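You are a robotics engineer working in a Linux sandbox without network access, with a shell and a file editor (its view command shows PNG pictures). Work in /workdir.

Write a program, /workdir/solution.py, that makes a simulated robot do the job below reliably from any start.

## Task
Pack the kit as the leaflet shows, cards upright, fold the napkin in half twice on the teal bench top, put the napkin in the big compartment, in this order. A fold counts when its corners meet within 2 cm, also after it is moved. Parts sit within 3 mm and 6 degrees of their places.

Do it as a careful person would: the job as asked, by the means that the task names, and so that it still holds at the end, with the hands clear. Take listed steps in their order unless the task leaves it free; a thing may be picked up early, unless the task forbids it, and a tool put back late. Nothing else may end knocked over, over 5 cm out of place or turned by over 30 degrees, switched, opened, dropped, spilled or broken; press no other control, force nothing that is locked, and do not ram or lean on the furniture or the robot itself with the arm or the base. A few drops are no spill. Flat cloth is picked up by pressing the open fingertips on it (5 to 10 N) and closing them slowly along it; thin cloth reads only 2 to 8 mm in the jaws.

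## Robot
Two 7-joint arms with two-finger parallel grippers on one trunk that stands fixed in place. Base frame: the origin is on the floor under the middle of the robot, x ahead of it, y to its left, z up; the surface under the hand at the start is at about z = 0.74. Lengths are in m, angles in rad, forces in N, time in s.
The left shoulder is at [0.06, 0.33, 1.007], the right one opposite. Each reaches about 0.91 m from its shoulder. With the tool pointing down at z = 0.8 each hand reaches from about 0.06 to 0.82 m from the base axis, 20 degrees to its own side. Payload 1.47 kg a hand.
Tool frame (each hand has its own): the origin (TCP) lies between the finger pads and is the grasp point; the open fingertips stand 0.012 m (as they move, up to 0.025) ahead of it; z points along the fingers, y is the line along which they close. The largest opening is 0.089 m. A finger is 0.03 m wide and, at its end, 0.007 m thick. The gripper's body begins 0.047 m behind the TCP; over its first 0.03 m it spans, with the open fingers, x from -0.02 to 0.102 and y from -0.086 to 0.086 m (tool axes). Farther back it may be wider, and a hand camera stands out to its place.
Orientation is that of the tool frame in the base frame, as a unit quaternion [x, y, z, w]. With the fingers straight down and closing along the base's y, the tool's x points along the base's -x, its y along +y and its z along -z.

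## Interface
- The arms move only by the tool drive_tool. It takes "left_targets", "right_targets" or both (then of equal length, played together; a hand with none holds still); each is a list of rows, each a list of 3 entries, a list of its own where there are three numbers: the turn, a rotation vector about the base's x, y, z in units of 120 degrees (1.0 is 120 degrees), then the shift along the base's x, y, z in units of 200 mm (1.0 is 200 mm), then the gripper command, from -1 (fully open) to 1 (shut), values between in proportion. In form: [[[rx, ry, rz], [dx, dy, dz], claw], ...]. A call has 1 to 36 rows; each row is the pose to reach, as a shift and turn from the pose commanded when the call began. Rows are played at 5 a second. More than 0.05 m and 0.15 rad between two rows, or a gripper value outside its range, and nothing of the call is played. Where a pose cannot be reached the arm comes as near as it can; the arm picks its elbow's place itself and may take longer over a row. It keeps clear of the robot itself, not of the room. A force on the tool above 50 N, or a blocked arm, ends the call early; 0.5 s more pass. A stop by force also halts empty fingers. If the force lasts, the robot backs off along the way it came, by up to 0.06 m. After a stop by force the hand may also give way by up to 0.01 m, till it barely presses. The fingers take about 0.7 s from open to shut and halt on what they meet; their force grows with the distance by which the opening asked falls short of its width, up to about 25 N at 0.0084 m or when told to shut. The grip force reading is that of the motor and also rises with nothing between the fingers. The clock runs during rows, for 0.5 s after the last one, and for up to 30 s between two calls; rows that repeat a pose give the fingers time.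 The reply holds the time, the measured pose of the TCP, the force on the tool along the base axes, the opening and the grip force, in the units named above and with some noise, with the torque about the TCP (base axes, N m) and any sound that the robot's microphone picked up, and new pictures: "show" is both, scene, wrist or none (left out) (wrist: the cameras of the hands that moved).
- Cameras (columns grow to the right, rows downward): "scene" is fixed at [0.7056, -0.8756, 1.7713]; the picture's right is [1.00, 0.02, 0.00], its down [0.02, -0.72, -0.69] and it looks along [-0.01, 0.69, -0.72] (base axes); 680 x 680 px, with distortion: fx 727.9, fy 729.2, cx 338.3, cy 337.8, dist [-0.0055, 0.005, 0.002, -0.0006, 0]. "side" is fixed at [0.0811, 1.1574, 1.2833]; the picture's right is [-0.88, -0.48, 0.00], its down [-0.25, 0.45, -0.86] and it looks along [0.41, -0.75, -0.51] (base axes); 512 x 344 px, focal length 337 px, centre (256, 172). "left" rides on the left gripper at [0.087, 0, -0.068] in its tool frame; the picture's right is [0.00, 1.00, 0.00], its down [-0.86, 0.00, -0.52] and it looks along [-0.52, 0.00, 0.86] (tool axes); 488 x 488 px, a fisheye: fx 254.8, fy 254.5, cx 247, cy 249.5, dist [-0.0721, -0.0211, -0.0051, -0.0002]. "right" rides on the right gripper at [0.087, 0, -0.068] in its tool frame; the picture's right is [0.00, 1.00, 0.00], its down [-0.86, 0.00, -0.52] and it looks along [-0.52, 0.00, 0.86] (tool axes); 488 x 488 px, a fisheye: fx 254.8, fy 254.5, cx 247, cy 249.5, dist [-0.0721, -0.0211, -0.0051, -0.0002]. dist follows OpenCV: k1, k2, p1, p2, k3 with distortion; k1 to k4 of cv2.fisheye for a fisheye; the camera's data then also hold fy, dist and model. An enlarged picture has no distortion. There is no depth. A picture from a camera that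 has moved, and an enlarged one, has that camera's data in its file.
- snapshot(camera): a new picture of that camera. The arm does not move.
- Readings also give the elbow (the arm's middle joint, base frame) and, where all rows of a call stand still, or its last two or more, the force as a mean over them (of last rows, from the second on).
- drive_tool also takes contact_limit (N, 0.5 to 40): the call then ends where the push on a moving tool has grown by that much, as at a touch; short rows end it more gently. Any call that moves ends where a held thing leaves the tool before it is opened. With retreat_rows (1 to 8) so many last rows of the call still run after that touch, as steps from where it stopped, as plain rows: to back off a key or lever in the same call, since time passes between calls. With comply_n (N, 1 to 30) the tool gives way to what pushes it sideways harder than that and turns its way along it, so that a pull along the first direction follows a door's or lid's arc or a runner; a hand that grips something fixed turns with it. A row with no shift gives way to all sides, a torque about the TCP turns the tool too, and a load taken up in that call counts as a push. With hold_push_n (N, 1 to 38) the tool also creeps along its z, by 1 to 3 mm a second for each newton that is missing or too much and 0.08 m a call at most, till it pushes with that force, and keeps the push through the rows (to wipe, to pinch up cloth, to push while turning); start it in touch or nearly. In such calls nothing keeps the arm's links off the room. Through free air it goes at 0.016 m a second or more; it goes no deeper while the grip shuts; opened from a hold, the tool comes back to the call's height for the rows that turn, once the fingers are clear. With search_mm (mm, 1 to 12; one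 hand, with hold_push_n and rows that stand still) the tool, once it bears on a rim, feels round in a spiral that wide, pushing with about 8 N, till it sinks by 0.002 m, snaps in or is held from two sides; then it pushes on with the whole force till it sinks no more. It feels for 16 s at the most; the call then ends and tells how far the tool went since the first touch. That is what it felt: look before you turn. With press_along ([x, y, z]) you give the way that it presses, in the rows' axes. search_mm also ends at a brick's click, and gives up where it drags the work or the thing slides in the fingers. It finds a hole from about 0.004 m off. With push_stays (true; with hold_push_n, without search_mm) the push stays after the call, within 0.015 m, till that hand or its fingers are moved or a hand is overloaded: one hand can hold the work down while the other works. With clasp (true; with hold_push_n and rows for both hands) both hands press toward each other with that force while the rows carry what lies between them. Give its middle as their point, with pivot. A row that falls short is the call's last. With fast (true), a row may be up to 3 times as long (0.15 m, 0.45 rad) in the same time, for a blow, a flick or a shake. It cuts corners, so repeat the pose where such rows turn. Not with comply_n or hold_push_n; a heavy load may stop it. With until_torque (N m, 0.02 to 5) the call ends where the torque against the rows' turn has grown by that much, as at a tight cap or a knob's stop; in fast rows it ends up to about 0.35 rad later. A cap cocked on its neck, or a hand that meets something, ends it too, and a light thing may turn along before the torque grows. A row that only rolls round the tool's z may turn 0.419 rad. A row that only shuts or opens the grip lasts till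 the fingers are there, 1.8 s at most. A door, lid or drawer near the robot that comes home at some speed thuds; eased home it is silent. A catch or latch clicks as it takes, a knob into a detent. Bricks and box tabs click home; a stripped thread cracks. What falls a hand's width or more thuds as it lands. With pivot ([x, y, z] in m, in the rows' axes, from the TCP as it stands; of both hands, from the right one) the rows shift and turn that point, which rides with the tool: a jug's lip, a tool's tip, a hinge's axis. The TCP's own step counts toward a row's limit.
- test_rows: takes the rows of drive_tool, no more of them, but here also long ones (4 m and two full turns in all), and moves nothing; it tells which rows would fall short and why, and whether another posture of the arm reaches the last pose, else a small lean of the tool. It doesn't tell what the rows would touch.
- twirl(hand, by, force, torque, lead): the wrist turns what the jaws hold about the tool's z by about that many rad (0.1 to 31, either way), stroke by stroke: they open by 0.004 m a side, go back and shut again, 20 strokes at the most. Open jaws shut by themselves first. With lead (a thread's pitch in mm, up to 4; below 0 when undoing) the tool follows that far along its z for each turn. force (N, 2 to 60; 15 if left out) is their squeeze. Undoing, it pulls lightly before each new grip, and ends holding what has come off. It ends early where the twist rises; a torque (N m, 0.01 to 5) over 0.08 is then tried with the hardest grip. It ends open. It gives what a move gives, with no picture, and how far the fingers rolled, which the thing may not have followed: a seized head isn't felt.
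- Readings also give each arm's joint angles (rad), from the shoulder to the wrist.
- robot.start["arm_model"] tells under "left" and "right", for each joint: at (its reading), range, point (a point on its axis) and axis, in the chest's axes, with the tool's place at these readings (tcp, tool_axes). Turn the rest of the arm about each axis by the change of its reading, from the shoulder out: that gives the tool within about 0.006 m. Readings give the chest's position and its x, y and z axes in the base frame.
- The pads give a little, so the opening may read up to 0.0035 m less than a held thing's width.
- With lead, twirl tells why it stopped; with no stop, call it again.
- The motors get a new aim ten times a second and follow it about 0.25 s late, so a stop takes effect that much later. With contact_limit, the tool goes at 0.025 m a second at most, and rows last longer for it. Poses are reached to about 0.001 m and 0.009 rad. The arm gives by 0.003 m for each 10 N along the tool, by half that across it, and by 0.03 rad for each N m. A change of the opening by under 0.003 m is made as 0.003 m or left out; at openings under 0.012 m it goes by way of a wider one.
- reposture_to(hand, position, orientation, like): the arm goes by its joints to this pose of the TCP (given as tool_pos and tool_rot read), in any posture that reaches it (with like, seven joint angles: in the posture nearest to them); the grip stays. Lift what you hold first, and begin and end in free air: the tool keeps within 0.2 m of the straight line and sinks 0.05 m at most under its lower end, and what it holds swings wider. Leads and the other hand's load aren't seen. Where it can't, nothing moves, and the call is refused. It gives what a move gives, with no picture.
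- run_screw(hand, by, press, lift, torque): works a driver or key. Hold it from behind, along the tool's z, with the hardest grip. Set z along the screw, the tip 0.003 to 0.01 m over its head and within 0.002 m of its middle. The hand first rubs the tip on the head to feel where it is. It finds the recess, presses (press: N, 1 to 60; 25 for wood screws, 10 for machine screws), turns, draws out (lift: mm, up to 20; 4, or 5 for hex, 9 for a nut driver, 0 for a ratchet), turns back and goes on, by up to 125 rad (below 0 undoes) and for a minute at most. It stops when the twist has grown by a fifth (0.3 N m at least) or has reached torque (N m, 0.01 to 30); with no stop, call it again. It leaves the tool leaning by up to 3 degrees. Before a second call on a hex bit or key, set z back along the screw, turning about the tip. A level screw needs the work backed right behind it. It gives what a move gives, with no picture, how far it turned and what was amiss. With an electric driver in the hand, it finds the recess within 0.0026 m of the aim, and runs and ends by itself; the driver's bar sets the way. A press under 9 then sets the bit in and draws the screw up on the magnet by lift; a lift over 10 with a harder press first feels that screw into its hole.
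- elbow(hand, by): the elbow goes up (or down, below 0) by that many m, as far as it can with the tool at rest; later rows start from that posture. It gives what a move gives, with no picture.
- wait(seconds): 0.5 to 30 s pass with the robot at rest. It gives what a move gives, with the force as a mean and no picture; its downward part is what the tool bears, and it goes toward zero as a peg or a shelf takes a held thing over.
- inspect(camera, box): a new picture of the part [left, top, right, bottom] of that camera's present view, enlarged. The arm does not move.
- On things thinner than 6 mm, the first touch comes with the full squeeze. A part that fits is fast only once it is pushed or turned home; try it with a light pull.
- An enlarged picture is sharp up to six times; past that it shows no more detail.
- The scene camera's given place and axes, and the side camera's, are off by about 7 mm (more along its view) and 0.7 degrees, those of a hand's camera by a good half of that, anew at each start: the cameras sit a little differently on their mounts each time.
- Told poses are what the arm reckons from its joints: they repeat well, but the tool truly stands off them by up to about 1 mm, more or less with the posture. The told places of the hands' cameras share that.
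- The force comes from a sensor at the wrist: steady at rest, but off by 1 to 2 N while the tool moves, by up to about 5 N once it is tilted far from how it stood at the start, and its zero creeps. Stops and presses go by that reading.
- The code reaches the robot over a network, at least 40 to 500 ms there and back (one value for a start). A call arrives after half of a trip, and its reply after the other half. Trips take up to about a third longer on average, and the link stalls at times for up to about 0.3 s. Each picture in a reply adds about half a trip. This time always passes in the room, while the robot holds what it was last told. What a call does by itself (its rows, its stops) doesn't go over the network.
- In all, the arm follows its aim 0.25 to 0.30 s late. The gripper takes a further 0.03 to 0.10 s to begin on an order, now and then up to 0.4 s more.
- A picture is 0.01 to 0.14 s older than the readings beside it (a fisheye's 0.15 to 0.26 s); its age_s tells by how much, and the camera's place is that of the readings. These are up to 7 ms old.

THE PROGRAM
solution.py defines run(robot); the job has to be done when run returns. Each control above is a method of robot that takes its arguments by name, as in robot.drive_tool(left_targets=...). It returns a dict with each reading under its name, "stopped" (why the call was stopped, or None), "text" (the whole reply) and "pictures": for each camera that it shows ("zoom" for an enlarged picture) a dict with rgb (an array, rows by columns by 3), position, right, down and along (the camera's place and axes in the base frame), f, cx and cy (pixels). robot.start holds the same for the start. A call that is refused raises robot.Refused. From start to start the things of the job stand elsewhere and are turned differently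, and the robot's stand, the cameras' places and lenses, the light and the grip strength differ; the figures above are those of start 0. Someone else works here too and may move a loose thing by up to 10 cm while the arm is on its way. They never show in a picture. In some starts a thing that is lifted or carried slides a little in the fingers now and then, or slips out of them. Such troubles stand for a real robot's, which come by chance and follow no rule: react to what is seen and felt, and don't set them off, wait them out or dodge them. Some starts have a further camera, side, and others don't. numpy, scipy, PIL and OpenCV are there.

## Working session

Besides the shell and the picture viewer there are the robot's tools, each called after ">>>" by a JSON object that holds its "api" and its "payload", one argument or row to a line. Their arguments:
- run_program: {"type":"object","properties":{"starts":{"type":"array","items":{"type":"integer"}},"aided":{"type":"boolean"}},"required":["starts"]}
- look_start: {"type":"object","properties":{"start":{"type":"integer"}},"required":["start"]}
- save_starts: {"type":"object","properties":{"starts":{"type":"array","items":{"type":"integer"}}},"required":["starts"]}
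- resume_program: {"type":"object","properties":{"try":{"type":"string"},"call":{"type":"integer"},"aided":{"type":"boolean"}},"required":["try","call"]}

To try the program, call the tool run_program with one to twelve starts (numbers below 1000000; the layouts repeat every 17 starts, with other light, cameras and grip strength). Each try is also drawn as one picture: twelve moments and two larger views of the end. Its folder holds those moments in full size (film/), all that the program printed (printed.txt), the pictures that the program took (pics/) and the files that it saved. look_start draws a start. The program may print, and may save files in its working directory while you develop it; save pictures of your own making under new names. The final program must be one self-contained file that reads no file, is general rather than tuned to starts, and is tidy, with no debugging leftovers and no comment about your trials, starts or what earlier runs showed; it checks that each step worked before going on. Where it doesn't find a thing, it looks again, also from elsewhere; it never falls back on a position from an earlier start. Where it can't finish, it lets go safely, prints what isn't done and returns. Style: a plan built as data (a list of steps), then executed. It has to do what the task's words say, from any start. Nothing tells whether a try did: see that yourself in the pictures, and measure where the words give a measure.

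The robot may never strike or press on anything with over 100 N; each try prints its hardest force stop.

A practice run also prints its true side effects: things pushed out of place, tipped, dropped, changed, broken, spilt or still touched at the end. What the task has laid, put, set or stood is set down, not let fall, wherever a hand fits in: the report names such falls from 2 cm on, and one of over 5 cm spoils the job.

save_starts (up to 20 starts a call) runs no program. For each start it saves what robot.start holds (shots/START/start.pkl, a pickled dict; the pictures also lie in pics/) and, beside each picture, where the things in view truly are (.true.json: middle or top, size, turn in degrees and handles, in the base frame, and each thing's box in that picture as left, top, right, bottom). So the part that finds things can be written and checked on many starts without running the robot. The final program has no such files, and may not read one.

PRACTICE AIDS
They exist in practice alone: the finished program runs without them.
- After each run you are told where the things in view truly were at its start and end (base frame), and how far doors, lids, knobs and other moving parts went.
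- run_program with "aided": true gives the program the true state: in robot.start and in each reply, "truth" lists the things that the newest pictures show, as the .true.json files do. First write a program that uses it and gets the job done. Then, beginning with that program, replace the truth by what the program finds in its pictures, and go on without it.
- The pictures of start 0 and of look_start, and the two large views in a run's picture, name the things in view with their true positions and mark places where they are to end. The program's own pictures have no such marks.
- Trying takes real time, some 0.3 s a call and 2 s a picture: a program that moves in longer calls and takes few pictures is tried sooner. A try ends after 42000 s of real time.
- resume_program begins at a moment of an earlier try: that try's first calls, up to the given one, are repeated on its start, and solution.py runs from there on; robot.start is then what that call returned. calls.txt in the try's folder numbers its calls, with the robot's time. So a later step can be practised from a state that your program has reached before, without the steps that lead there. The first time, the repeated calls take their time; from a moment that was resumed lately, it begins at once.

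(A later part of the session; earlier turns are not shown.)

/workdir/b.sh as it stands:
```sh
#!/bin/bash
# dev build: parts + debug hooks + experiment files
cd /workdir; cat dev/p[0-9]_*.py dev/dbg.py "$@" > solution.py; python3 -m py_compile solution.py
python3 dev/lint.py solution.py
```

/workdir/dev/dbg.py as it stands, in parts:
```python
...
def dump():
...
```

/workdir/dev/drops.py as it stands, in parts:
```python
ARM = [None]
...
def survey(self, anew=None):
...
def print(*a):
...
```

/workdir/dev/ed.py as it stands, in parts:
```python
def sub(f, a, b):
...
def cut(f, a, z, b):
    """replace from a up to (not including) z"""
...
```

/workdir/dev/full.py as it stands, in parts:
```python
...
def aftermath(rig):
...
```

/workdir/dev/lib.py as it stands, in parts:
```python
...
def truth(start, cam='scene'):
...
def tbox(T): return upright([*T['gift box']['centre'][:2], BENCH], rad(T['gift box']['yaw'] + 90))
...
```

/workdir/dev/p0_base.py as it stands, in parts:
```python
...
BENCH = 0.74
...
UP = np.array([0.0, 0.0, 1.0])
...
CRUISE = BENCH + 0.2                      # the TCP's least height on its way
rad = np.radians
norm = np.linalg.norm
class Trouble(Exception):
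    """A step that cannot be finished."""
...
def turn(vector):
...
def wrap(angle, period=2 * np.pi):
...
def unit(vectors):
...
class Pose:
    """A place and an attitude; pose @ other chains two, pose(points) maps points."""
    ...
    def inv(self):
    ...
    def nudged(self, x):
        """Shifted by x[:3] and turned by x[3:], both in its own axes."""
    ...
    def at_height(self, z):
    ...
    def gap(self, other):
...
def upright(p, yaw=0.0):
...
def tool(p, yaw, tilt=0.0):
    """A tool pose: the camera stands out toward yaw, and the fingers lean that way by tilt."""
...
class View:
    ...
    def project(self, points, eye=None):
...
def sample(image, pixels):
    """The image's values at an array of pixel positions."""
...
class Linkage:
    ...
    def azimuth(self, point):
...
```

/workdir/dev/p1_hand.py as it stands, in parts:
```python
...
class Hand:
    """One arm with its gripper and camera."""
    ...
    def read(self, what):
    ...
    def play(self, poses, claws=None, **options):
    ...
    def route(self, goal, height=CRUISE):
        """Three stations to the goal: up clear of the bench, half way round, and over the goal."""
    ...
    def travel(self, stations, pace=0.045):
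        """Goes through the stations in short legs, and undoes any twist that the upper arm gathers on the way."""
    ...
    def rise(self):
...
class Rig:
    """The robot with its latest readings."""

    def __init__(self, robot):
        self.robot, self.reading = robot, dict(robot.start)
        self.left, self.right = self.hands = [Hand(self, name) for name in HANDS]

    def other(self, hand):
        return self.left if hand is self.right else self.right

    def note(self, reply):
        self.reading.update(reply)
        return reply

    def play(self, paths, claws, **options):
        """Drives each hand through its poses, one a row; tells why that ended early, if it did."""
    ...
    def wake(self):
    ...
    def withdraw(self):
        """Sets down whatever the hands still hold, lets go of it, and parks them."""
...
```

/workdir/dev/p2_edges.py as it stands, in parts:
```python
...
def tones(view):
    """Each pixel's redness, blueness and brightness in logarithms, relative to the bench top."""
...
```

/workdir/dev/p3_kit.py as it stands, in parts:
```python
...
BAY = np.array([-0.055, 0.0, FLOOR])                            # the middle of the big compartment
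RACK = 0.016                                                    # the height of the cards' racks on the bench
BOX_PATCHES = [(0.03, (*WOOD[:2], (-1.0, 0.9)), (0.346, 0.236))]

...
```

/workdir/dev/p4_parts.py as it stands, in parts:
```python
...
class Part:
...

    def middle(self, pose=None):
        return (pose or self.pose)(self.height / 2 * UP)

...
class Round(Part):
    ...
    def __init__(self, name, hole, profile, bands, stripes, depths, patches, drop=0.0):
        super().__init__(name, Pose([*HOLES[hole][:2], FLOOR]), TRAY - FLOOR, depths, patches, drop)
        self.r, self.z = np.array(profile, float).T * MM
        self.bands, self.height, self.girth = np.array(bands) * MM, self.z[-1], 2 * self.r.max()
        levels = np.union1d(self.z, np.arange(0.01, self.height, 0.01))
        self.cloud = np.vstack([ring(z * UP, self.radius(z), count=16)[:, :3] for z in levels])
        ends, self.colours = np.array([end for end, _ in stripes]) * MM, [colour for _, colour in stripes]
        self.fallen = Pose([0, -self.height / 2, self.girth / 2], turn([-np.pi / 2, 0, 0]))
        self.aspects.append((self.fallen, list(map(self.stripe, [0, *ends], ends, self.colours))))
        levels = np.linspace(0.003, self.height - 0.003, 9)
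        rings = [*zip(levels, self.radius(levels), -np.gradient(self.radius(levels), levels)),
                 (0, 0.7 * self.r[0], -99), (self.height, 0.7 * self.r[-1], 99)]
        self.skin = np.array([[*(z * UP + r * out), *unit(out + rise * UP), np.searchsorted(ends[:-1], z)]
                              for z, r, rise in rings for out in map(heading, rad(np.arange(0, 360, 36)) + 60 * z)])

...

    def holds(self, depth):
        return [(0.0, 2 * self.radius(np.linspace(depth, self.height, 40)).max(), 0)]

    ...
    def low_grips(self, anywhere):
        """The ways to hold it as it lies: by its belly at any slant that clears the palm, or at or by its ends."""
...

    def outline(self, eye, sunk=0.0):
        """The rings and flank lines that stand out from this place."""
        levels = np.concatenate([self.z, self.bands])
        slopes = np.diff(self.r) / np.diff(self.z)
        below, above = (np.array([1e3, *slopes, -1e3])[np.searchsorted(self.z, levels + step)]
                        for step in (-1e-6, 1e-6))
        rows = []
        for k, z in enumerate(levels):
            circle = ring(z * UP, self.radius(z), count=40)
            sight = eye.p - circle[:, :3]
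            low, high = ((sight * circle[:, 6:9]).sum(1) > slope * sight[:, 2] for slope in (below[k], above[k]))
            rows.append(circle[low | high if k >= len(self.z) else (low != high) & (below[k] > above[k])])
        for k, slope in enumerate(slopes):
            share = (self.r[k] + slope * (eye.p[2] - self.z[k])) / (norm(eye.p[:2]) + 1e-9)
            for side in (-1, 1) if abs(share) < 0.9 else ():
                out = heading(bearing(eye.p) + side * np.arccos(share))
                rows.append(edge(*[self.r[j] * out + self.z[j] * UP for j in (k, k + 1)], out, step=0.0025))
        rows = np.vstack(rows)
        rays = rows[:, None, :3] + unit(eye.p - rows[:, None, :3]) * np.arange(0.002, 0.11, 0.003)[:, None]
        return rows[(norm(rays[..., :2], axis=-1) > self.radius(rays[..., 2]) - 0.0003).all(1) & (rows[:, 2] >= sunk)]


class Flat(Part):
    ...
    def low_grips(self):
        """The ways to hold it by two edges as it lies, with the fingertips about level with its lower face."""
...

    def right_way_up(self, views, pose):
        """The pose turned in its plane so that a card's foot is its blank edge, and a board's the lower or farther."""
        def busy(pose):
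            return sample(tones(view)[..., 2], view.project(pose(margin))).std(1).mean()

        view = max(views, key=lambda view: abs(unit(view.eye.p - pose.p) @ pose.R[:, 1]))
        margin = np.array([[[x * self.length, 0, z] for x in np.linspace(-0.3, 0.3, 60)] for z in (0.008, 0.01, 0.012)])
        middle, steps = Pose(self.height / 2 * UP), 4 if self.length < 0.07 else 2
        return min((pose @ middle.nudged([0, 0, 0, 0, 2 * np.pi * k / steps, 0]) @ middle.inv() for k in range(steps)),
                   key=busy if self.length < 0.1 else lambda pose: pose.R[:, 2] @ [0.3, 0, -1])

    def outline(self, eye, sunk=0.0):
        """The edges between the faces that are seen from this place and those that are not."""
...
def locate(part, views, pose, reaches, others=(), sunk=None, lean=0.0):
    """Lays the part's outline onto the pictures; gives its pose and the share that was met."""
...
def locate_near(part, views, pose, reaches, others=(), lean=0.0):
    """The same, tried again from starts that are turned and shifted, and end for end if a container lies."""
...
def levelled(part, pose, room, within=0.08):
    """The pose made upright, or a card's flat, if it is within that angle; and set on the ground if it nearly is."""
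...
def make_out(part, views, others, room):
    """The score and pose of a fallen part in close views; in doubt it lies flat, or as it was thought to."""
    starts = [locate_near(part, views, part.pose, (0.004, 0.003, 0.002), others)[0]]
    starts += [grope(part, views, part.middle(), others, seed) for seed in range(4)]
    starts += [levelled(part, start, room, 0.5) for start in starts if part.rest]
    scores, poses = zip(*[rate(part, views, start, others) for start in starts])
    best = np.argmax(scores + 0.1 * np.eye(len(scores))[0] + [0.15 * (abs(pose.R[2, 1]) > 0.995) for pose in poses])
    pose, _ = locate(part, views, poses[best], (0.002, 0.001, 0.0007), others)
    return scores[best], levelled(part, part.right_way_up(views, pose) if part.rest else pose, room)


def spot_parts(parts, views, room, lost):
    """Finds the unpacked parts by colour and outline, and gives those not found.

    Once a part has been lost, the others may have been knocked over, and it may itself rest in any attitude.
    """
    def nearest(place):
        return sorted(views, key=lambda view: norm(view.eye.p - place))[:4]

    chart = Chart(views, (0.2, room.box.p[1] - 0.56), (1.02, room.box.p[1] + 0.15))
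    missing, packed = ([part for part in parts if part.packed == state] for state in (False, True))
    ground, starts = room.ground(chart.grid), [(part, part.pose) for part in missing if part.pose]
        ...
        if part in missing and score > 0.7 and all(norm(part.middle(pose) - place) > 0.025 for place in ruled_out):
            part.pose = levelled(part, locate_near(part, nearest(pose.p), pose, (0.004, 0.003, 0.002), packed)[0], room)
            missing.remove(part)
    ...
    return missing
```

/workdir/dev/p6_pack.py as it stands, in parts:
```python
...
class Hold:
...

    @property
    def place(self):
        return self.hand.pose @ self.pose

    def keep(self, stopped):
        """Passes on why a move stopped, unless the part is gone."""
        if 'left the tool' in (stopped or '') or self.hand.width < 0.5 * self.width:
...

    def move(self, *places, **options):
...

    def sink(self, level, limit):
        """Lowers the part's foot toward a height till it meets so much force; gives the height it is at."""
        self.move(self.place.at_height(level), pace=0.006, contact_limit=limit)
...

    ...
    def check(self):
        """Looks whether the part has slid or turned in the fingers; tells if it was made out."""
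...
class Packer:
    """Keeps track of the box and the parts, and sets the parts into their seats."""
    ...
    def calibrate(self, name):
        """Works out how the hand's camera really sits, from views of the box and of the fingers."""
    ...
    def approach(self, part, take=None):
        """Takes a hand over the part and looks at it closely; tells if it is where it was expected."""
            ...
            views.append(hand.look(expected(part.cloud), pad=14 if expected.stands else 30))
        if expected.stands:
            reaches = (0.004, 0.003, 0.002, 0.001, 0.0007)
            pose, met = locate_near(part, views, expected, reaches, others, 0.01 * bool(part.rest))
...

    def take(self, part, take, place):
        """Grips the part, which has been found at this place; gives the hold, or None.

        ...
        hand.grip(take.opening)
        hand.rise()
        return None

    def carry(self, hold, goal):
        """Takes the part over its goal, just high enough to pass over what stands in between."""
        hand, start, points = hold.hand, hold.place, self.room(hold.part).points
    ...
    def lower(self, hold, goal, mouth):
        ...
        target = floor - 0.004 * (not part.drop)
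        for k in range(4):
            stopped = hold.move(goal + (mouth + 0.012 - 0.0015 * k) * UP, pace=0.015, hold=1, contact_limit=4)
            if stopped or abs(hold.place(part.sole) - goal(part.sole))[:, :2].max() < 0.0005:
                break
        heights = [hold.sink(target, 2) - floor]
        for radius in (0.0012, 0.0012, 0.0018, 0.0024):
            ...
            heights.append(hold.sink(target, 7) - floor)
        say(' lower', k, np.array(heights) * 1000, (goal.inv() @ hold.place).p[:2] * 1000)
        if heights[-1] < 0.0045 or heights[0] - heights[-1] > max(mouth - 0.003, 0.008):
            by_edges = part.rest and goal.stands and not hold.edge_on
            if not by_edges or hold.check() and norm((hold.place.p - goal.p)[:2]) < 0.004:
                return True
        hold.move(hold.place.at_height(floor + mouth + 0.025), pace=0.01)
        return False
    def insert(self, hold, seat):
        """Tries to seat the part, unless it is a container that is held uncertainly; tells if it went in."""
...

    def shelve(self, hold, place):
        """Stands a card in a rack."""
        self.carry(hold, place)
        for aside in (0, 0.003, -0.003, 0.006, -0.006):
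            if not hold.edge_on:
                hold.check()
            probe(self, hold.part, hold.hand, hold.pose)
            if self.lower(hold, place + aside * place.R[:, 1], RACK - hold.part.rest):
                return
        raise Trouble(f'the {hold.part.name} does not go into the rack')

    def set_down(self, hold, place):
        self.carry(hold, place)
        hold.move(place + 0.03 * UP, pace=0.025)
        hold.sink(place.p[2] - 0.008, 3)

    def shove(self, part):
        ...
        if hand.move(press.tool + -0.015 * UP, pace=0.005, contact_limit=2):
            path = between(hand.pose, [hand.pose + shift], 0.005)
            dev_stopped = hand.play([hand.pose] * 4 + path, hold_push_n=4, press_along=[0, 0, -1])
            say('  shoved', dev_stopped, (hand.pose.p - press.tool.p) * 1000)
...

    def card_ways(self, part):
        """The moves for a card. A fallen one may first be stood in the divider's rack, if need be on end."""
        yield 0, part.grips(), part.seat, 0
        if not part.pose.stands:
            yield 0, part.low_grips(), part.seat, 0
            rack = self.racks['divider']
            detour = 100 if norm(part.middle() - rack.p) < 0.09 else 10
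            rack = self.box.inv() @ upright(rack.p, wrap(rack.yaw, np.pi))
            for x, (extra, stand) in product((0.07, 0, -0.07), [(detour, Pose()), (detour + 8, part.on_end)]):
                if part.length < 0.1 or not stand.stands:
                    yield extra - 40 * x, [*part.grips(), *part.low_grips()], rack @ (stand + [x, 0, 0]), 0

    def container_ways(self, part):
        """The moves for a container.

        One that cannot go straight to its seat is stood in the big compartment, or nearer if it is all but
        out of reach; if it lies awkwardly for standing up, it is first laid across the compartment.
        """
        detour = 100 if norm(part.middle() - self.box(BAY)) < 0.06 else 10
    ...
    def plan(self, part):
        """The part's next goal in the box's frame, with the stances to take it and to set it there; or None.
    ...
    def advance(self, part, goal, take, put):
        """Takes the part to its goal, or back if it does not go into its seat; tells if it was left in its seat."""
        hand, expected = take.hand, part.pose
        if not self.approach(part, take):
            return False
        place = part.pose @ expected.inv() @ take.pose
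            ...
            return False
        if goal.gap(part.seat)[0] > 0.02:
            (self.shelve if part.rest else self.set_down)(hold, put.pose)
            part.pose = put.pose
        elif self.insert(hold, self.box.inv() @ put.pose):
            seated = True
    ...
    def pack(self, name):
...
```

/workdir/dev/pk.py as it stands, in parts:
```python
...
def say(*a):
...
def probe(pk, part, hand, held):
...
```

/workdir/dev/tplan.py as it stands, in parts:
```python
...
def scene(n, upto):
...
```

```bash
cd /workdir/dev && cat > /tmp/e1.py <<'E'
from ed import *
f='p4_parts.py'
sub(f,'''    def middle(self, pose=None):
''','''    @property
    def fallen(self):
        return Pose([0, -self.height / 2, self.cloud[:, 1].max()], turn([-np.pi / 2, 0, 0]))

    def middle(self, pose=None):
''')
sub(f,'''        self.fallen = Pose([0, -self.height / 2, self.girth / 2], turn([-np.pi / 2, 0, 0]))
''','')
sub(f,'''    def holds(self, depth):
''','''    def as_before(self, pose):
        """Of the poses with the same outline as this one, the nearest to its last."""
        return pose @ upright(0 * UP, (pose.inv() @ self.pose).yaw)

    def holds(self, depth):
''')
cut(f,'''    def right_way_up(self, views, pose):''','''    def outline(self, eye, sunk=0.0):
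        """The edges between''','''    def spins(self, pose):
        """The pose turned in its plane in each way that keeps its outline."""
        middle, steps = Pose(self.height / 2 * UP), 4 if self.length < 0.07 else 2
        return [pose @ middle.nudged([0, 0, 0, 0, 2 * np.pi * k / steps, 0]) @ middle.inv() for k in range(steps)]

    def as_before(self, pose):
        return min((spun @ upright(0 * UP, yaw) for spun in self.spins(pose) for yaw in self.turns),
                   key=lambda pose: pose.gap(self.pose)[1])

    def right_way_up(self, views, pose):
        """The pose spun so that a card's foot is its blank edge, and a board's the lower or farther one."""
        def busy(pose):
            return sample(tones(view)[..., 2], view.project(pose(margin))).std(1).mean()

        view = max(views, key=lambda view: abs(unit(view.eye.p - pose.p) @ pose.R[:, 1]))
        margin = np.array([[[x * self.length, 0, z] for x in np.linspace(-0.3, 0.3, 60)] for z in (0.008, 0.01, 0.012)])
        return min(self.spins(pose), key=busy if self.length < 0.1 else lambda pose: pose.R[:, 2] @ [0.3, 0, -1])

''')
sub(f,'''    pose, _ = locate(part, views, poses[best], (0.002, 0.001, 0.0007), others)
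    return scores[best], levelled(part, part.right_way_up(views, pose) if part.rest else pose, room)
''','''    pose = part.as_before(poses[best])
    if part.rest and abs(pose.R[2, 1]) > 0.5:
        pose = part.right_way_up(views, pose)
    return scores[best], levelled(part, locate(part, views, pose, (0.002, 0.001, 0.0007), others)[0], room)
''')
sub(f,'''            part.pose = levelled(part, locate_near(part, nearest(pose.p), pose,''','''            pose = part.as_before(pose) if part.pose else pose
            part.pose = levelled(part, locate_near(part, nearest(pose.p), pose,''')
E
cat ed.py; python3 - <<'E'
exec(open('/tmp/e1.py').read())
E
diff p4_parts.py ../bak/d103/p4_parts.py; cat tplan.py | head -30; grep -n "CRUISE\|\.route(" p[0-9]_*.py
```

```text
def sub(f, a, b):
    f = '/workdir/dev/' + f; s = open(f).read(); assert s.count(a) == 1, (f, a, s.count(a)); open(f, 'w').write(s.replace(a, b))
def cut(f, a, z, b):
    """replace from a up to (not including) z"""
    f = '/workdir/dev/' + f; s = open(f).read(); assert s.count(a) == 1, (f, a, s.count(a)); i = s.index(a); j = s.index(z, i + 1) if z else len(s); open(f, 'w').write(s[:i] + b + s[j:])
20,23d19
<     @property
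<     def fallen(self):
<         return Pose([0, -self.height / 2, self.cloud[:, 1].max()], turn([-np.pi / 2, 0, 0]))
< 
48a45
>         self.fallen = Pose([0, -self.height / 2, self.girth / 2], turn([-np.pi / 2, 0, 0]))
62,65d58
<     def as_before(self, pose):
<         """Of the poses with the same outline as this one, the nearest to its last."""
<         return pose @ upright(0 * UP, (pose.inv() @ self.pose).yaw)
< 
149,157d141
<     def spins(self, pose):
<         """The pose turned in its plane in each way that keeps its outline."""
<         middle, steps = Pose(self.height / 2 * UP), 4 if self.length < 0.07 else 2
<         return [pose @ middle.nudged([0, 0, 0, 0, 2 * np.pi * k / steps, 0]) @ middle.inv() for k in range(steps)]
< 
<     def as_before(self, pose):
<         return min((spun @ upright(0 * UP, yaw) for spun in self.spins(pose) for yaw in self.turns),
<                    key=lambda pose: pose.gap(self.pose)[1])
< 
159c143
<         """The pose spun so that a card's foot is its blank edge, and a board's the lower or farther one."""
---
>         """The pose turned in its plane so that a card's foot is its blank edge, and a board's the lower or farther."""
165c149,151
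<         return min(self.spins(pose), key=busy if self.length < 0.1 else lambda pose: pose.R[:, 2] @ [0.3, 0, -1])
---
>         middle, steps = Pose(self.height / 2 * UP), 4 if self.length < 0.07 else 2
>         return min((pose @ middle.nudged([0, 0, 0, 0, 2 * np.pi * k / steps, 0]) @ middle.inv() for k in range(steps)),
>                    key=busy if self.length < 0.1 else lambda pose: pose.R[:, 2] @ [0.3, 0, -1])
294,297c280,281
<     pose = part.as_before(poses[best])
<     if part.rest and abs(pose.R[2, 1]) > 0.5:
<         pose = part.right_way_up(views, pose)
<     return scores[best], levelled(part, locate(part, views, pose, (0.002, 0.001, 0.0007), others)[0], room)
---
>     pose, _ = locate(part, views, poses[best], (0.002, 0.001, 0.0007), others)
>     return scores[best], levelled(part, part.right_way_up(views, pose) if part.rest else pose, room)
323d306
<             pose = part.as_before(pose) if part.pose else pose
import sys; sys.path.insert(0,'/workdir/dev')
from lib import *
class Fake:
    def __init__(s, n): s.start = pickle.load(open(f'/workdir/shots/{n}/start.pkl', 'rb'))
def scene(n, upto):
    rig = Rig(Fake(n)); pk = Packer(rig); T = truth(n); pk.box = tbox(T)
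    for k, p in enumerate(pk.parts.values()):
        t = T[TN[p.name]]; p.pose = upright([*t['centre'][:2], BENCH + p.rest], rad(t['yaw']))
        if p.rest and hasattr(pk, 'note_racks'): pass
    pk.racks = {p.name: p.pose for p in pk.parts.values() if p.rest}
    for p in list(pk.parts.values())[:upto]: p.packed = True
    pk.place_box(pk.box); return rig, pk
def desc(s):
    if s is None: return '-'
    j = s.hand.arm.posture(s.tool); R = s.tool.R
    return f'{s.hand.name[0]} w{s.width*1000:.0f} sw{np.degrees(s.hand.arm.swing(s.tool)):.0f} t{np.degrees(np.arcsin(R[2,0])):.0f} r{np.degrees(np.arcsin(R[2,1])):.0f} j{np.degrees(j[2:]).round().astype(int).tolist()}'
if __name__ == '__main__':
    for n, k, xy in ((4, 7, (0.876, -0.207)), (3, 3, (0.5, -0.36))):
        rig, pk = scene(n, k); part = list(pk.parts.values())[k]; room = pk.room(part)
        for where, base in (('far', upright([*xy, BENCH])), ('bay', pk.box @ Pose(BAY))):
            for yaw in range(0, 360, 45):
                start = base @ upright(0 * UP, rad(yaw)) @ part.fallen; t0 = time.time()
                a, b, c = choose(rig.hands, part, start, pk.box @ Pose(BAY), room)
                o = f'{n} {where} cap{(yaw + 90) % 360} {c:.0f} {desc(a)} | {desc(b)} {time.time() - t0:.0f}s'
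                if c > 25:
                    a, b, c = choose(rig.hands, part, start, pk.box @ upright(BAY, np.pi) @ part.fallen, room); o += f' LAY {c:.0f} {desc(a)}'
                print(o)
p0_base.py:20:CRUISE = BENCH + 0.2                      # the TCP's least height on its way
p1_hand.py:59:    def route(self, goal, height=CRUISE):
p1_hand.py:84:        self.travel(self.route(goal))
p1_hand.py:188:        return self.move({hand: hand.route(goal) + [goal] for hand, goal in goals.items()}, hold=hold)
p6_pack.py:170:            poses = [(take.tool + 0.12 * aside).at_height(CRUISE)]
p6_pack.py:232:            height = max(CRUISE, foot + norm(hold.pose(hold.part.cloud), axis=1).max())
p6_pack.py:233:        stations = hand.route(goal @ hold.pose.inv(), height)
```

```bash
cd /workdir/dev && python3 - <<'E'
from ed import *
f='p1_hand.py'
sub(f,'''    def route(self, goal, height=CRUISE):
        """Three stations to the goal: up clear of the bench, half way round, and over the goal."""
        first, last = (pose.at_height(max(pose.p[2], height)) for pose in (self.pose, goal))
''','''    def route(self, goal, height=None):
        """Three stations to the goal: up clear of the bench, half way round, and over the goal."""
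        first, last = (pose.at_height(max(pose.p[2], height or self.rig.cruise)) for pose in (self.pose, goal))
''')
sub(f,'''    """The robot with its latest readings."""

    def __init__(self, robot):
        self.robot, self.reading = robot, dict(robot.start)
''','''    """The robot with its latest readings, and the height at which its empty hands travel."""

    def __init__(self, robot):
        self.robot, self.reading, self.cruise = robot, dict(robot.start), CRUISE
''')
f='p3_kit.py'
sub(f,'''RACK = 0.016                                                    # the height of the cards' racks on the bench
''','''RACK, RACK_SLOT = 0.016, 0.0075                                 # the racks' height, and the width of the divider's slot
''')
f='p6_pack.py'
sub(f,'''    def sink(self, level, limit):
''','''    def hover(self, goal, height):
        """Brings the part exactly over the goal, at about this height."""
        for k in range(4):
            stopped = self.move(goal + (height - 0.0015 * k) * UP, pace=0.015, hold=1, contact_limit=4)
            if stopped or abs(self.place(self.part.sole) - goal(self.part.sole))[:, :2].max() < 0.0005:
                return

    def sink(self, level, limit):
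''')
sub(f,'''        for k in range(4):
            stopped = hold.move(goal + (mouth + 0.012 - 0.0015 * k) * UP, pace=0.015, hold=1, contact_limit=4)
            if stopped or abs(hold.place(part.sole) - goal(part.sole))[:, :2].max() < 0.0005:
                break
''','''        hold.hover(goal, mouth + 0.012)
''')
sub(f,"say(' lower', k, np","say(' lower', 0, np")
sub(f,'''        if heights[-1] < 0.0045 or heights[0] - heights[-1] > max(mouth - 0.003, 0.008):
            by_edges = part.rest and goal.stands and not hold.edge_on
            if not by_edges or hold.check() and norm((hold.place.p - goal.p)[:2]) < 0.004:
                return True
''','''        beside = part.rest and heights[-1] < -0.0035
        if not beside and (heights[-1] < 0.0045 or heights[0] - heights[-1] > max(mouth - 0.003, 0.008)):
            by_edges = part.rest and not hold.edge_on
            if not by_edges or hold.check() and norm((hold.place.p - goal.p)[:2]) < 0.004:
                return True
''')
cut(f,'''    def shelve(self, hold, place):''','''    def set_down(''','''    def shelve(self, hold, place):
        """Stands a card in the divider's rack, feeling for the slot from side to side."""
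        self.carry(hold, place)
        if not hold.edge_on:
            hold.check()
        probe(self, hold.part, hold.hand, hold.pose)
        for k in sorted(range(-4, 5), key=abs):
            hold.hover(place + 0.7 * k * (RACK_SLOT - hold.part.thickness) * place.R[:, 1], RACK + 0.008)
            height = hold.sink(place.p[2] - 0.008, 3.5) - place.p[2]
            say(' lower', k, np.array([height]) * 1000)
            if height < 0.007:
                return
            hold.move(hold.place + RACK * UP, pace=0.01)
        raise Trouble(f'the {hold.part.name} does not go into the rack')

''')
sub(f,'''[hand.pose + shift], 0.005)
            dev_stopped = hand.play([hand.pose] * 4 + path, hold_push_n=4,''','''[hand.pose + shift], 0.002)
            dev_stopped = hand.play([hand.pose] * 4 + path, hold_push_n=4,''')
sub(f,'''        if expected.stands:
            reaches''','''        if take and expected.stands:
            reaches''')
cut(f,'''    def card_ways(self, part):''','''    def container_ways(''','''    def card_ways(self, part):
        """The moves for a card.

        A fallen one may first be stood in the divider's rack. If it is too long to be held by its sides, it is
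        stood there on end; a short one may have to be laid in the big compartment before, with its foot ahead.
        """
        yield 0, part.grips(), part.seat, 0
        if not part.pose.stands:
            yield 0, part.low_grips(), part.seat, 0
            rack, grips = self.racks['divider'], [*part.grips(), *part.low_grips()]
            rack = self.box.inv() @ upright(rack.p, wrap(rack.yaw, np.pi))
            lies, short = abs(part.pose.R[2, 1]) > 0.5, part.length < 0.07
            for x in (0.06, 0, -0.06):
                yield (10 if lies else 100) - 40 * x, grips, rack @ ((Pose() if short else part.on_end) + [x, 0, 0]), 0
            if short:
                yield 40, grips, upright(BAY, -np.pi / 2) @ part.fallen, 0

''')
sub(f,'''        hand, expected = take.hand, part.pose
        if not self.approach''','''        hand, expected = take.hand, part.pose
        self.rig.cruise = max(CRUISE, *(stance.pose(part.cloud)[:, 2].max() + 0.07 for stance in (take, put)))
        if not self.approach''')
sub(f,'''        if goal.gap(part.seat)[0] > 0.02:
            (self.shelve if part.rest else self.set_down)(hold, put.pose)
            part.pose = put.pose
''','''        aside = goal.gap(part.seat)[0] > 0.02
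        if aside:
            (self.shelve if part.rest and abs(goal.R[2, 1]) < 0.5 else self.set_down)(hold, put.pose)
            part.pose = put.pose
''')
sub(f,'''        hand.rise()
        return seated
''','''        hand.rise()
        if aside and part.rest:
            self.approach(part)
        return seated
''')
E
grep -n "def advance" -A32 p6_pack.py; python3 - <<'E'
import sys; sys.path.insert(0,'/workdir/dev')
from lib import *
print([ (n, (tbox(truth(n)).p[:2]*100).round().tolist(), round(np.degrees(wrap(tbox(truth(n)).yaw)))) for n in range(17)])
E
```

```text
437:    def advance(self, part, goal, take, put):
438-        """Takes the part to its goal, or back if it does not go into its seat; tells if it was left in its seat."""
439-        hand, expected = take.hand, part.pose
440-        self.rig.cruise = max(CRUISE, *(stance.pose(part.cloud)[:, 2].max() + 0.07 for stance in (take, put)))
441-        if not self.approach(part, take):
442-            return False
443-        place = part.pose @ expected.inv() @ take.pose
444-        hold, seated = self.take(part, take, place), False
445-        if not hold:
446-            self.survey(part)
447-            return False
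448-        aside = goal.gap(part.seat)[0] > 0.02
449-        if aside:
450-            (self.shelve if part.rest and abs(goal.R[2, 1]) < 0.5 else self.set_down)(hold, put.pose)
451-            part.pose = put.pose
452-        elif self.insert(hold, self.box.inv() @ put.pose):
453-            seated = True
454-        else:
455-            self.set_down(hold, place)
456-        hand.grip(put.opening if seated else take.width + 0.008)
457-        hand.rise()
458-        if aside and part.rest:
459-            self.approach(part)
460-        return seated
461-
462-    def confirm(self, hand, part):
463-        """Counts the part as packed if it stands in its seat under the hand, and else looks for it."""
464-        part.pose = seat = self.box @ part.seat
465-        test = self.feel_seated if part.rest else self.see_seated
466-        part.packed = norm((hand.pose.p - seat.p)[:2]) < 0.08 and test(hand, part)
467-        if not part.packed:
468-            part.absent = []
469-            self.survey(part)
[(0, [65.0, 6.0], 1), (1, [61.0, -0.0], -1), (2, [57.0, 5.0], -2), (3, [51.0, -8.0], 1), (4, [63.0, -16.0], 0), (5, [57.0, -4.0], 6), (6, [58.0, -6.0], 2), (7, [62.0, -4.0], -3), (8, [64.0, -7.0], 1), (9, [63.0, -5.0], -1), (10, [58.0, -3.0], -2), (11, [58.0, -14.0], 5), (12, [63.0, -5.0], 1), (13, [54.0, -4.0], -4), (14, [60.0, -6.0], -2), (15, [62.0, -6.0], 0), (16, [62.0, -13.0], -4)]
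```

```bash
cd /workdir/dev && cat > mc_tick.py <<'E'
import sys; sys.path.insert(0,'/workdir/dev')
from tplan import *
import lib, multiprocessing as mp
lib.say = lambda *a: LAST.append(a); lib.describe = desc; LAST = []
cv2.setNumThreads(1)
def one(n):
    rig, pk = scene(n, 10); part = pk.parts['price ticket']; o = f'{n}'
    for top in eval(sys.argv[2]):
        part.pose = pk.box @ upright(BAY, rad(top - 90)) @ part.fallen; t0 = time.time()
        m = pk.plan(part); r = LAST[-1]
        o += f' | {top}: ' + (f'{r[1]:.0f}{"S" if m[0].gap(part.seat)[0] < .02 else "R" if m[0].stands else "B"}{r[2][0]} {r[2].split()[3]}>{r[4].split()[3]}' if m else 'X')
    return o + f' {time.time() - t0:.0f}s'
if __name__ == '__main__':
    with mp.Pool() as P: print('\n'.join(P.map(one, eval(sys.argv[1]), 1)))
E
time OMP_NUM_THREADS=1 python3 mc_tick.py "range(17)" "range(0,360,45)"
```

```text
Still running in the background as job /tmp/bash_jobs.1000/797f475855b6 (pid 17271).
```

```bash
cat /tmp/bash_jobs.1000/797f475855b6/stdout /tmp/bash_jobs.1000/797f475855b6/stderr
```

```text
0 | 0: 45Br t15>t15 | 45: 28Rl t-15>t75 | 90: 17Rr t-15>t75 | 135: 19Rr t-15>t75 | 180: X | 225: 47Br t15>t15 | 270: 20Rl t-15>t75 | 315: 20Rr t-15>t75 16s
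1 | 0: 22Rr t-15>t75 | 45: 17Rr t-15>t75 | 90: 16Rr t-15>t75 | 135: 19Rr t-15>t75 | 180: X | 225: 47Br t-15>t-15 | 270: 26Rl t-22>t68 | 315: 20Rr t-15>t75 17s
2 | 0: 22Rr t-15>t75 | 45: 17Rr t-15>t75 | 90: 16Rr t-15>t75 | 135: 18Rr t-15>t75 | 180: X | 225: 47Br t-15>t-15 | 270: 24Rl t-22>t68 | 315: 20Rr t-15>t75 15s
3 | 0: 22Rr t-15>t75 | 45: 18Rr t-15>t75 | 90: 17Rr t-15>t75 | 135: 20Rr t-15>t75 | 180: X | 225: 47Br t-15>t-15 | 270: 46Bl t15>t15 | 315: 20Rr t-15>t75 15s
4 | 0: 22Rr t-15>t75 | 45: 19Rr t-15>t75 | 90: 18Rr t-15>t75 | 135: 23Rr t-15>t75 | 180: 50Br t-15>t-15 | 225: 47Br t-15>t-15 | 270: 21Rr t-15>t75 | 315: 20Rr t-15>t75 10s
5 | 0: 22Rr t-15>t75 | 45: 18Rr t-15>t75 | 90: 17Rr t-15>t75 | 135: 20Rr t-15>t75 | 180: 52Br t-15>t-15 | 225: 28Rl t-15>t75 | 270: 21Rr t-15>t75 | 315: 20Rr t-15>t75 16s
6 | 0: 22Rr t-15>t75 | 45: 18Rr t-15>t75 | 90: 17Rr t-15>t75 | 135: 20Rr t-15>t75 | 180: X | 225: 47Br t-15>t-15 | 270: 31Rl t-22>t68 | 315: 20Rr t-15>t75 16s
7 | 0: 22Rr t-15>t75 | 45: 17Rr t-15>t75 | 90: 16Rr t-15>t75 | 135: 19Rr t-15>t75 | 180: X | 225: 47Br t-15>t-15 | 270: 23Rl t-15>t75 | 315: 20Rr t-15>t75 11s
8 | 0: 22Rr t-15>t75 | 45: 13Sl t-15>t75 | 90: 17Rr t-15>t75 | 135: 20Rr t-15>t75 | 180: 50Br t-15>t-15 | 225: 47Br t-15>t-15 | 270: 10Sl t-15>t75 | 315: 19Rr t-15>t75 14s
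9 | 0: 22Rr t-15>t75 | 45: 18Rr t-15>t75 | 90: 17Rr t-15>t75 | 135: 20Rr t-15>t75 | 180: X | 225: 47Br t-15>t-15 | 270: 26Rl t-22>t68 | 315: 20Rr t-15>t75 11s
10 | 0: 22Rr t-15>t75 | 45: 18Rr t-15>t75 | 90: 17Rr t-15>t75 | 135: 19Rr t-15>t75 | 180: X | 225: 47Br t-15>t-15 | 270: 31Rl t-15>t75 | 315: 20Rr t-15>t75 12s
11 | 0: 22Rr t-15>t75 | 45: 19Rr t-15>t75 | 90: 18Rr t-15>t75 | 135: 48Br t-15>t-15 | 180: 50Br t-15>t-15 | 225: 22Rl t-15>t75 | 270: 21Rr t-15>t75 | 315: 20Rr t-15>t75 7s
12 | 0: 22Rr t-15>t75 | 45: 18Rr t-15>t75 | 90: 17Rr t-15>t75 | 135: 20Rr t-15>t75 | 180: 66Br t-30>t-30 | 225: 47Br t-15>t-15 | 270: 15Sl t-22>t68 | 315: 20Rr t-15>t75 11s
13 | 0: 22Rr t-15>t75 | 45: 18Rr t-15>t75 | 90: 17Rr t-15>t75 | 135: 20Rr t-15>t75 | 180: X | 225: 47Br t-15>t-15 | 270: 40Rl t-30>t60 | 315: 21Rr t-15>t75 12s
14 | 0: 22Rr t-15>t75 | 45: 18Rr t-15>t75 | 90: 17Rr t-15>t75 | 135: 20Rr t-15>t75 | 180: X | 225: 47Br t-15>t-15 | 270: 24Rl t-22>t68 | 315: 20Rr t-15>t75 12s
15 | 0: 22Rr t-15>t75 | 45: 18Rr t-15>t75 | 90: 17Rr t-15>t75 | 135: 20Rr t-15>t75 | 180: X | 225: 47Br t-15>t-15 | 270: 28Rl t-22>t68 | 315: 20Rr t-15>t75 11s
16 | 0: 22Rr t-15>t75 | 45: 18Rr t-15>t75 | 90: 18Rr t-15>t75 | 135: 21Rr t-15>t75 | 180: 52Br t-15>t-15 | 225: 47Br t-15>t-15 | 270: 21Rr t-15>t75 | 315: 20Rr t-15>t75 10s

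real	13m41.247s
user	21m23.332s
sys	4m33.503s
```

```bash
cd /workdir/dev && python3 - <<'E'
from ed import *
f='p6_pack.py'
sub(f,'''            if short:
                yield 40, grips, upright(BAY, -np.pi / 2) @ part.fallen, 0
''','''            for yaw in (0, 0.6, -0.6) if short else ():
                yield 40 + 5 * abs(yaw), part.low_grips(), upright(BAY, yaw) @ part.fallen, 0
''')
sub(f,"a short one may have to be laid in the big compartment before, with its foot ahead.","a short one that lies the wrong way round is laid across the big compartment before.")
E
time OMP_NUM_THREADS=1 python3 mc_tick.py "[1,3,13,11]" "[180,160,200]"; cat mc_shove.py | head -30; grep -n "TRUE gift" ../runs/103_start12/said.txt; cd ..; python3 dev/show.py 103_start12 "104,105,106" 3 400
```

```text
1 | 180: 45Br t15>t15 | 160: 45Br t15>t15 | 200: 46Br t15>t15 24s
3 | 180: 46Bl t15>t15 | 160: 46Bl t15>t15 | 200: 47Bl t15>t15 29s
13 | 180: 45Br t15>t15 | 160: 45Br t15>t15 | 200: 46Br t15>t15 24s
11 | 180: 46Bl t15>t15 | 160: 46Bl t15>t15 | 200: 47Bl t15>t15 26s
import sys; sys.path.insert(0,'/workdir/dev')
from tplan import *
import lib, multiprocessing as mp
lib.say = lambda *a: LAST.append(a); lib.describe = desc; LAST = []
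cv2.setNumThreads(1)
C = [(0, 3, (52.7, -150.5, 18), 0, 0), (4, 9, (-207.5, 34.8, 10), 180, -16), (12, 9, (-209.3, 37.7, 1.5), 180, 0), (13, 10, (-121.6, -143, 2), 80, 0), (16, 9, (-125, 13.4, 7.5), 0, 0), (4, 7, (200, -20, 15), 90, 0), (2, 7, (200, -20, 15), 90, 0),
     (6, 5, (-142, -75, 21), 90, 0), (0, 9, (-140, 0, 30), 180, 55), (8, 0, (-50, -150, 3), 88, 0), (2, 0, (-50, 0, 9), 60, 0)]
def one(c):
    n, k, p, top, up = c; rig, pk = scene(n, k); part = list(pk.parts.values())[k]; t0 = time.time()
    part.pose = pk.box @ upright(np.array(p) * MM, rad(top - 90)) @ Pose(0 * UP, turn([rad(up - 90), 0, 0])) @ Pose(-part.height / 2 * UP); o = f'{n} {part.name[:4]}'
    for _ in range(4):
        m = pk.plan(part)
        if m:
            r = LAST[-1]; o += f' | {r[1]:.0f} {r[2].split(" j")[0]} > {r[4].split(" j")[0]}'
            if not part.rest or m[0].gap(part.seat)[0] < 0.02: break
            part.pose = m[2].pose; continue
        try: s, shift = choose_slide(rig.hands, part, pk.room(part))
        except Trouble: o += ' NONE'; break
        o += f' | shove {(shift[:2] * 1000).round()} {desc(s).split(" j")[0]}'; part.pose += shift
        if part.rest: part.pose = levelled(part, levelled(part, levelled(part, part.pose, pk.room(part), 1.5), pk.room(part), 1.5), pk.room(part), 1.5); part.pose += (pk.room(part).ground(part.middle()) + part.thickness / 2 - part.middle()[2]) * UP
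    return o + f' {time.time() - t0:.0f}s'
if __name__ == '__main__':
    with mp.Pool() as P: print('\n'.join(P.map(one, C if len(sys.argv) < 2 else [C[i] for i in eval(sys.argv[1])], 1)))
152:104   TRUE gift card [9.9,-55.6,33.0] tilt 100 err [0.3,-0.6,-0.4]
165:118   TRUE gift card [9.9,-55.6,33.0] tilt 100 err [0.1,-0.6,-0.6]
real	2m16.277s
user	3m8.448s
sys	1m16.815s
```

View /tmp/m1.png

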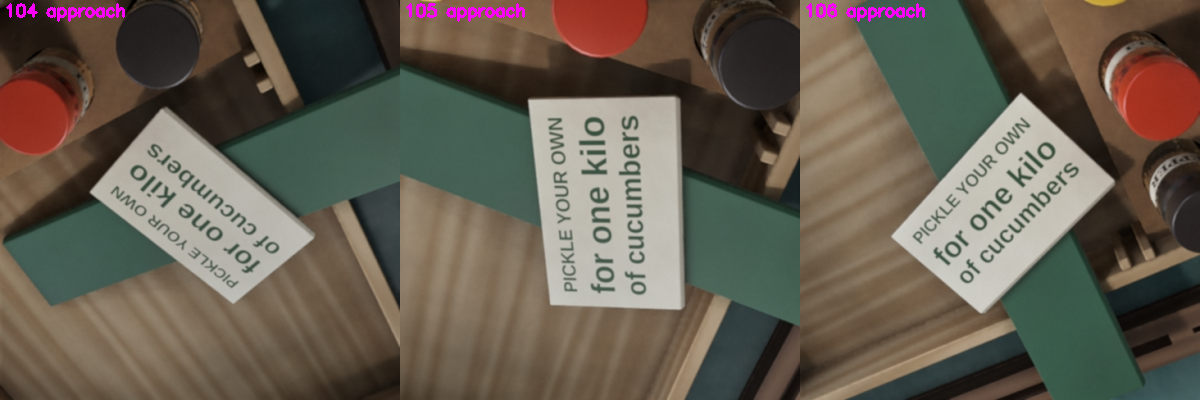

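```bash
cd /workdir && python3 dev/seq.py 103_start12 divider 20 | cut -c1-260; grep -n "STOP" runs/103_start12/said.txt | grep -v "changed by" | cut -c1-200 | head -5
```

```text
## 103_start12 divider e[-60,-37,3]t93 tap False -8.13 e[-60,-37,3]t93 TRUE[-5,-36,32]t93e0 
  P21 l w46 sw87 t-20 r6>sw-48 t75 0.03: @31 pre 180d 1.74 e[2,0,0]t93 
  P19 r w46 sw27 t-19 r6>sw81 t75 0.03: @34 pre 1d 1.66 e[1,0,-1]t93 grip 0.89 -3.34 e[0,0,1]t90 lower[12,12,12,12,12] e[0,1,0]t90 lower[12,12,12,12,12] e[-1,2,1]t90 lower[11,12,12,12,12] e[-1,1,0]t90 lower[12,12,12,12,12] e[-1,0,0]t90 lower[12,12,12,12,12] TR
```

```bash
cd /workdir && cat > dev/drops2.py <<'E'
AWAY = [None]
_travel2 = Hand.travel
def travel(self, stations, pace=0.045):
    if ARM[0] is not None and pace == 0.035 and AWAY[0] is not None:
        (x, y, yaw), AWAY[0] = AWAY[0], None
        stations = self.route(tool([x, y, BENCH + 0.12], self.arm.azimuth([x, y, 0]) + yaw, 0.25), BENCH + 0.125)
    return _travel2(self, stations, pace)
Hand.travel = travel
REPS = {'gift card': 2, 'price ticket': 3}
LAST = 'price ticket'
def run(robot):
    rig = Rig(robot); pk = Packer(rig)
    try:
        rig.wake(); pk.calibrate('left'); pk.calibrate('right'); pk.survey()
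        rng = np.random.default_rng(int(abs(rig.right.fix[0]) * 1e6))
        for name, part in list(pk.parts.items()):
            home = part.pose.p
            for rep in range(REPS.get(name, 1)):
                say('==', name, rep, round(rig.reading['clock'])); ARM[0] = rng.uniform(0.3, 0.95) if name in REPS else None
                if rep:
                    part.packed = False; p = part.pose.p + rng.uniform(0.15, 1) * (home - part.pose.p); AWAY[0] = (p[0], p[1], rng.uniform(-1, 1.3)); ARM[0] = 0.9
                racks = dict(pk.racks)
                _adv = pk.take
                def take(*a):
                    if rep: pk.racks = dict(racks)
                    return Packer.take(pk, *a)
                pk.take = take
                try: pk.pack(name)
                except (Trouble, robot.Refused) as e:
                    print('TROUBLE', name, rep, e); say('TROUBLE', e); aftermath(rig); rig.withdraw(); part.packed = False; break
            if name == LAST: break
    finally: dump()
E
cat > dev/drops3.py <<'E'
REPS = {'divider': 2}
LAST = 'divider'
E
awk 'length>120 && !/say\(/' dev/p[0-9]_*.py; ./b.sh dev/pk.py dev/full.py dev/drops.py dev/drops2.py
```

```text
(no output)
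```

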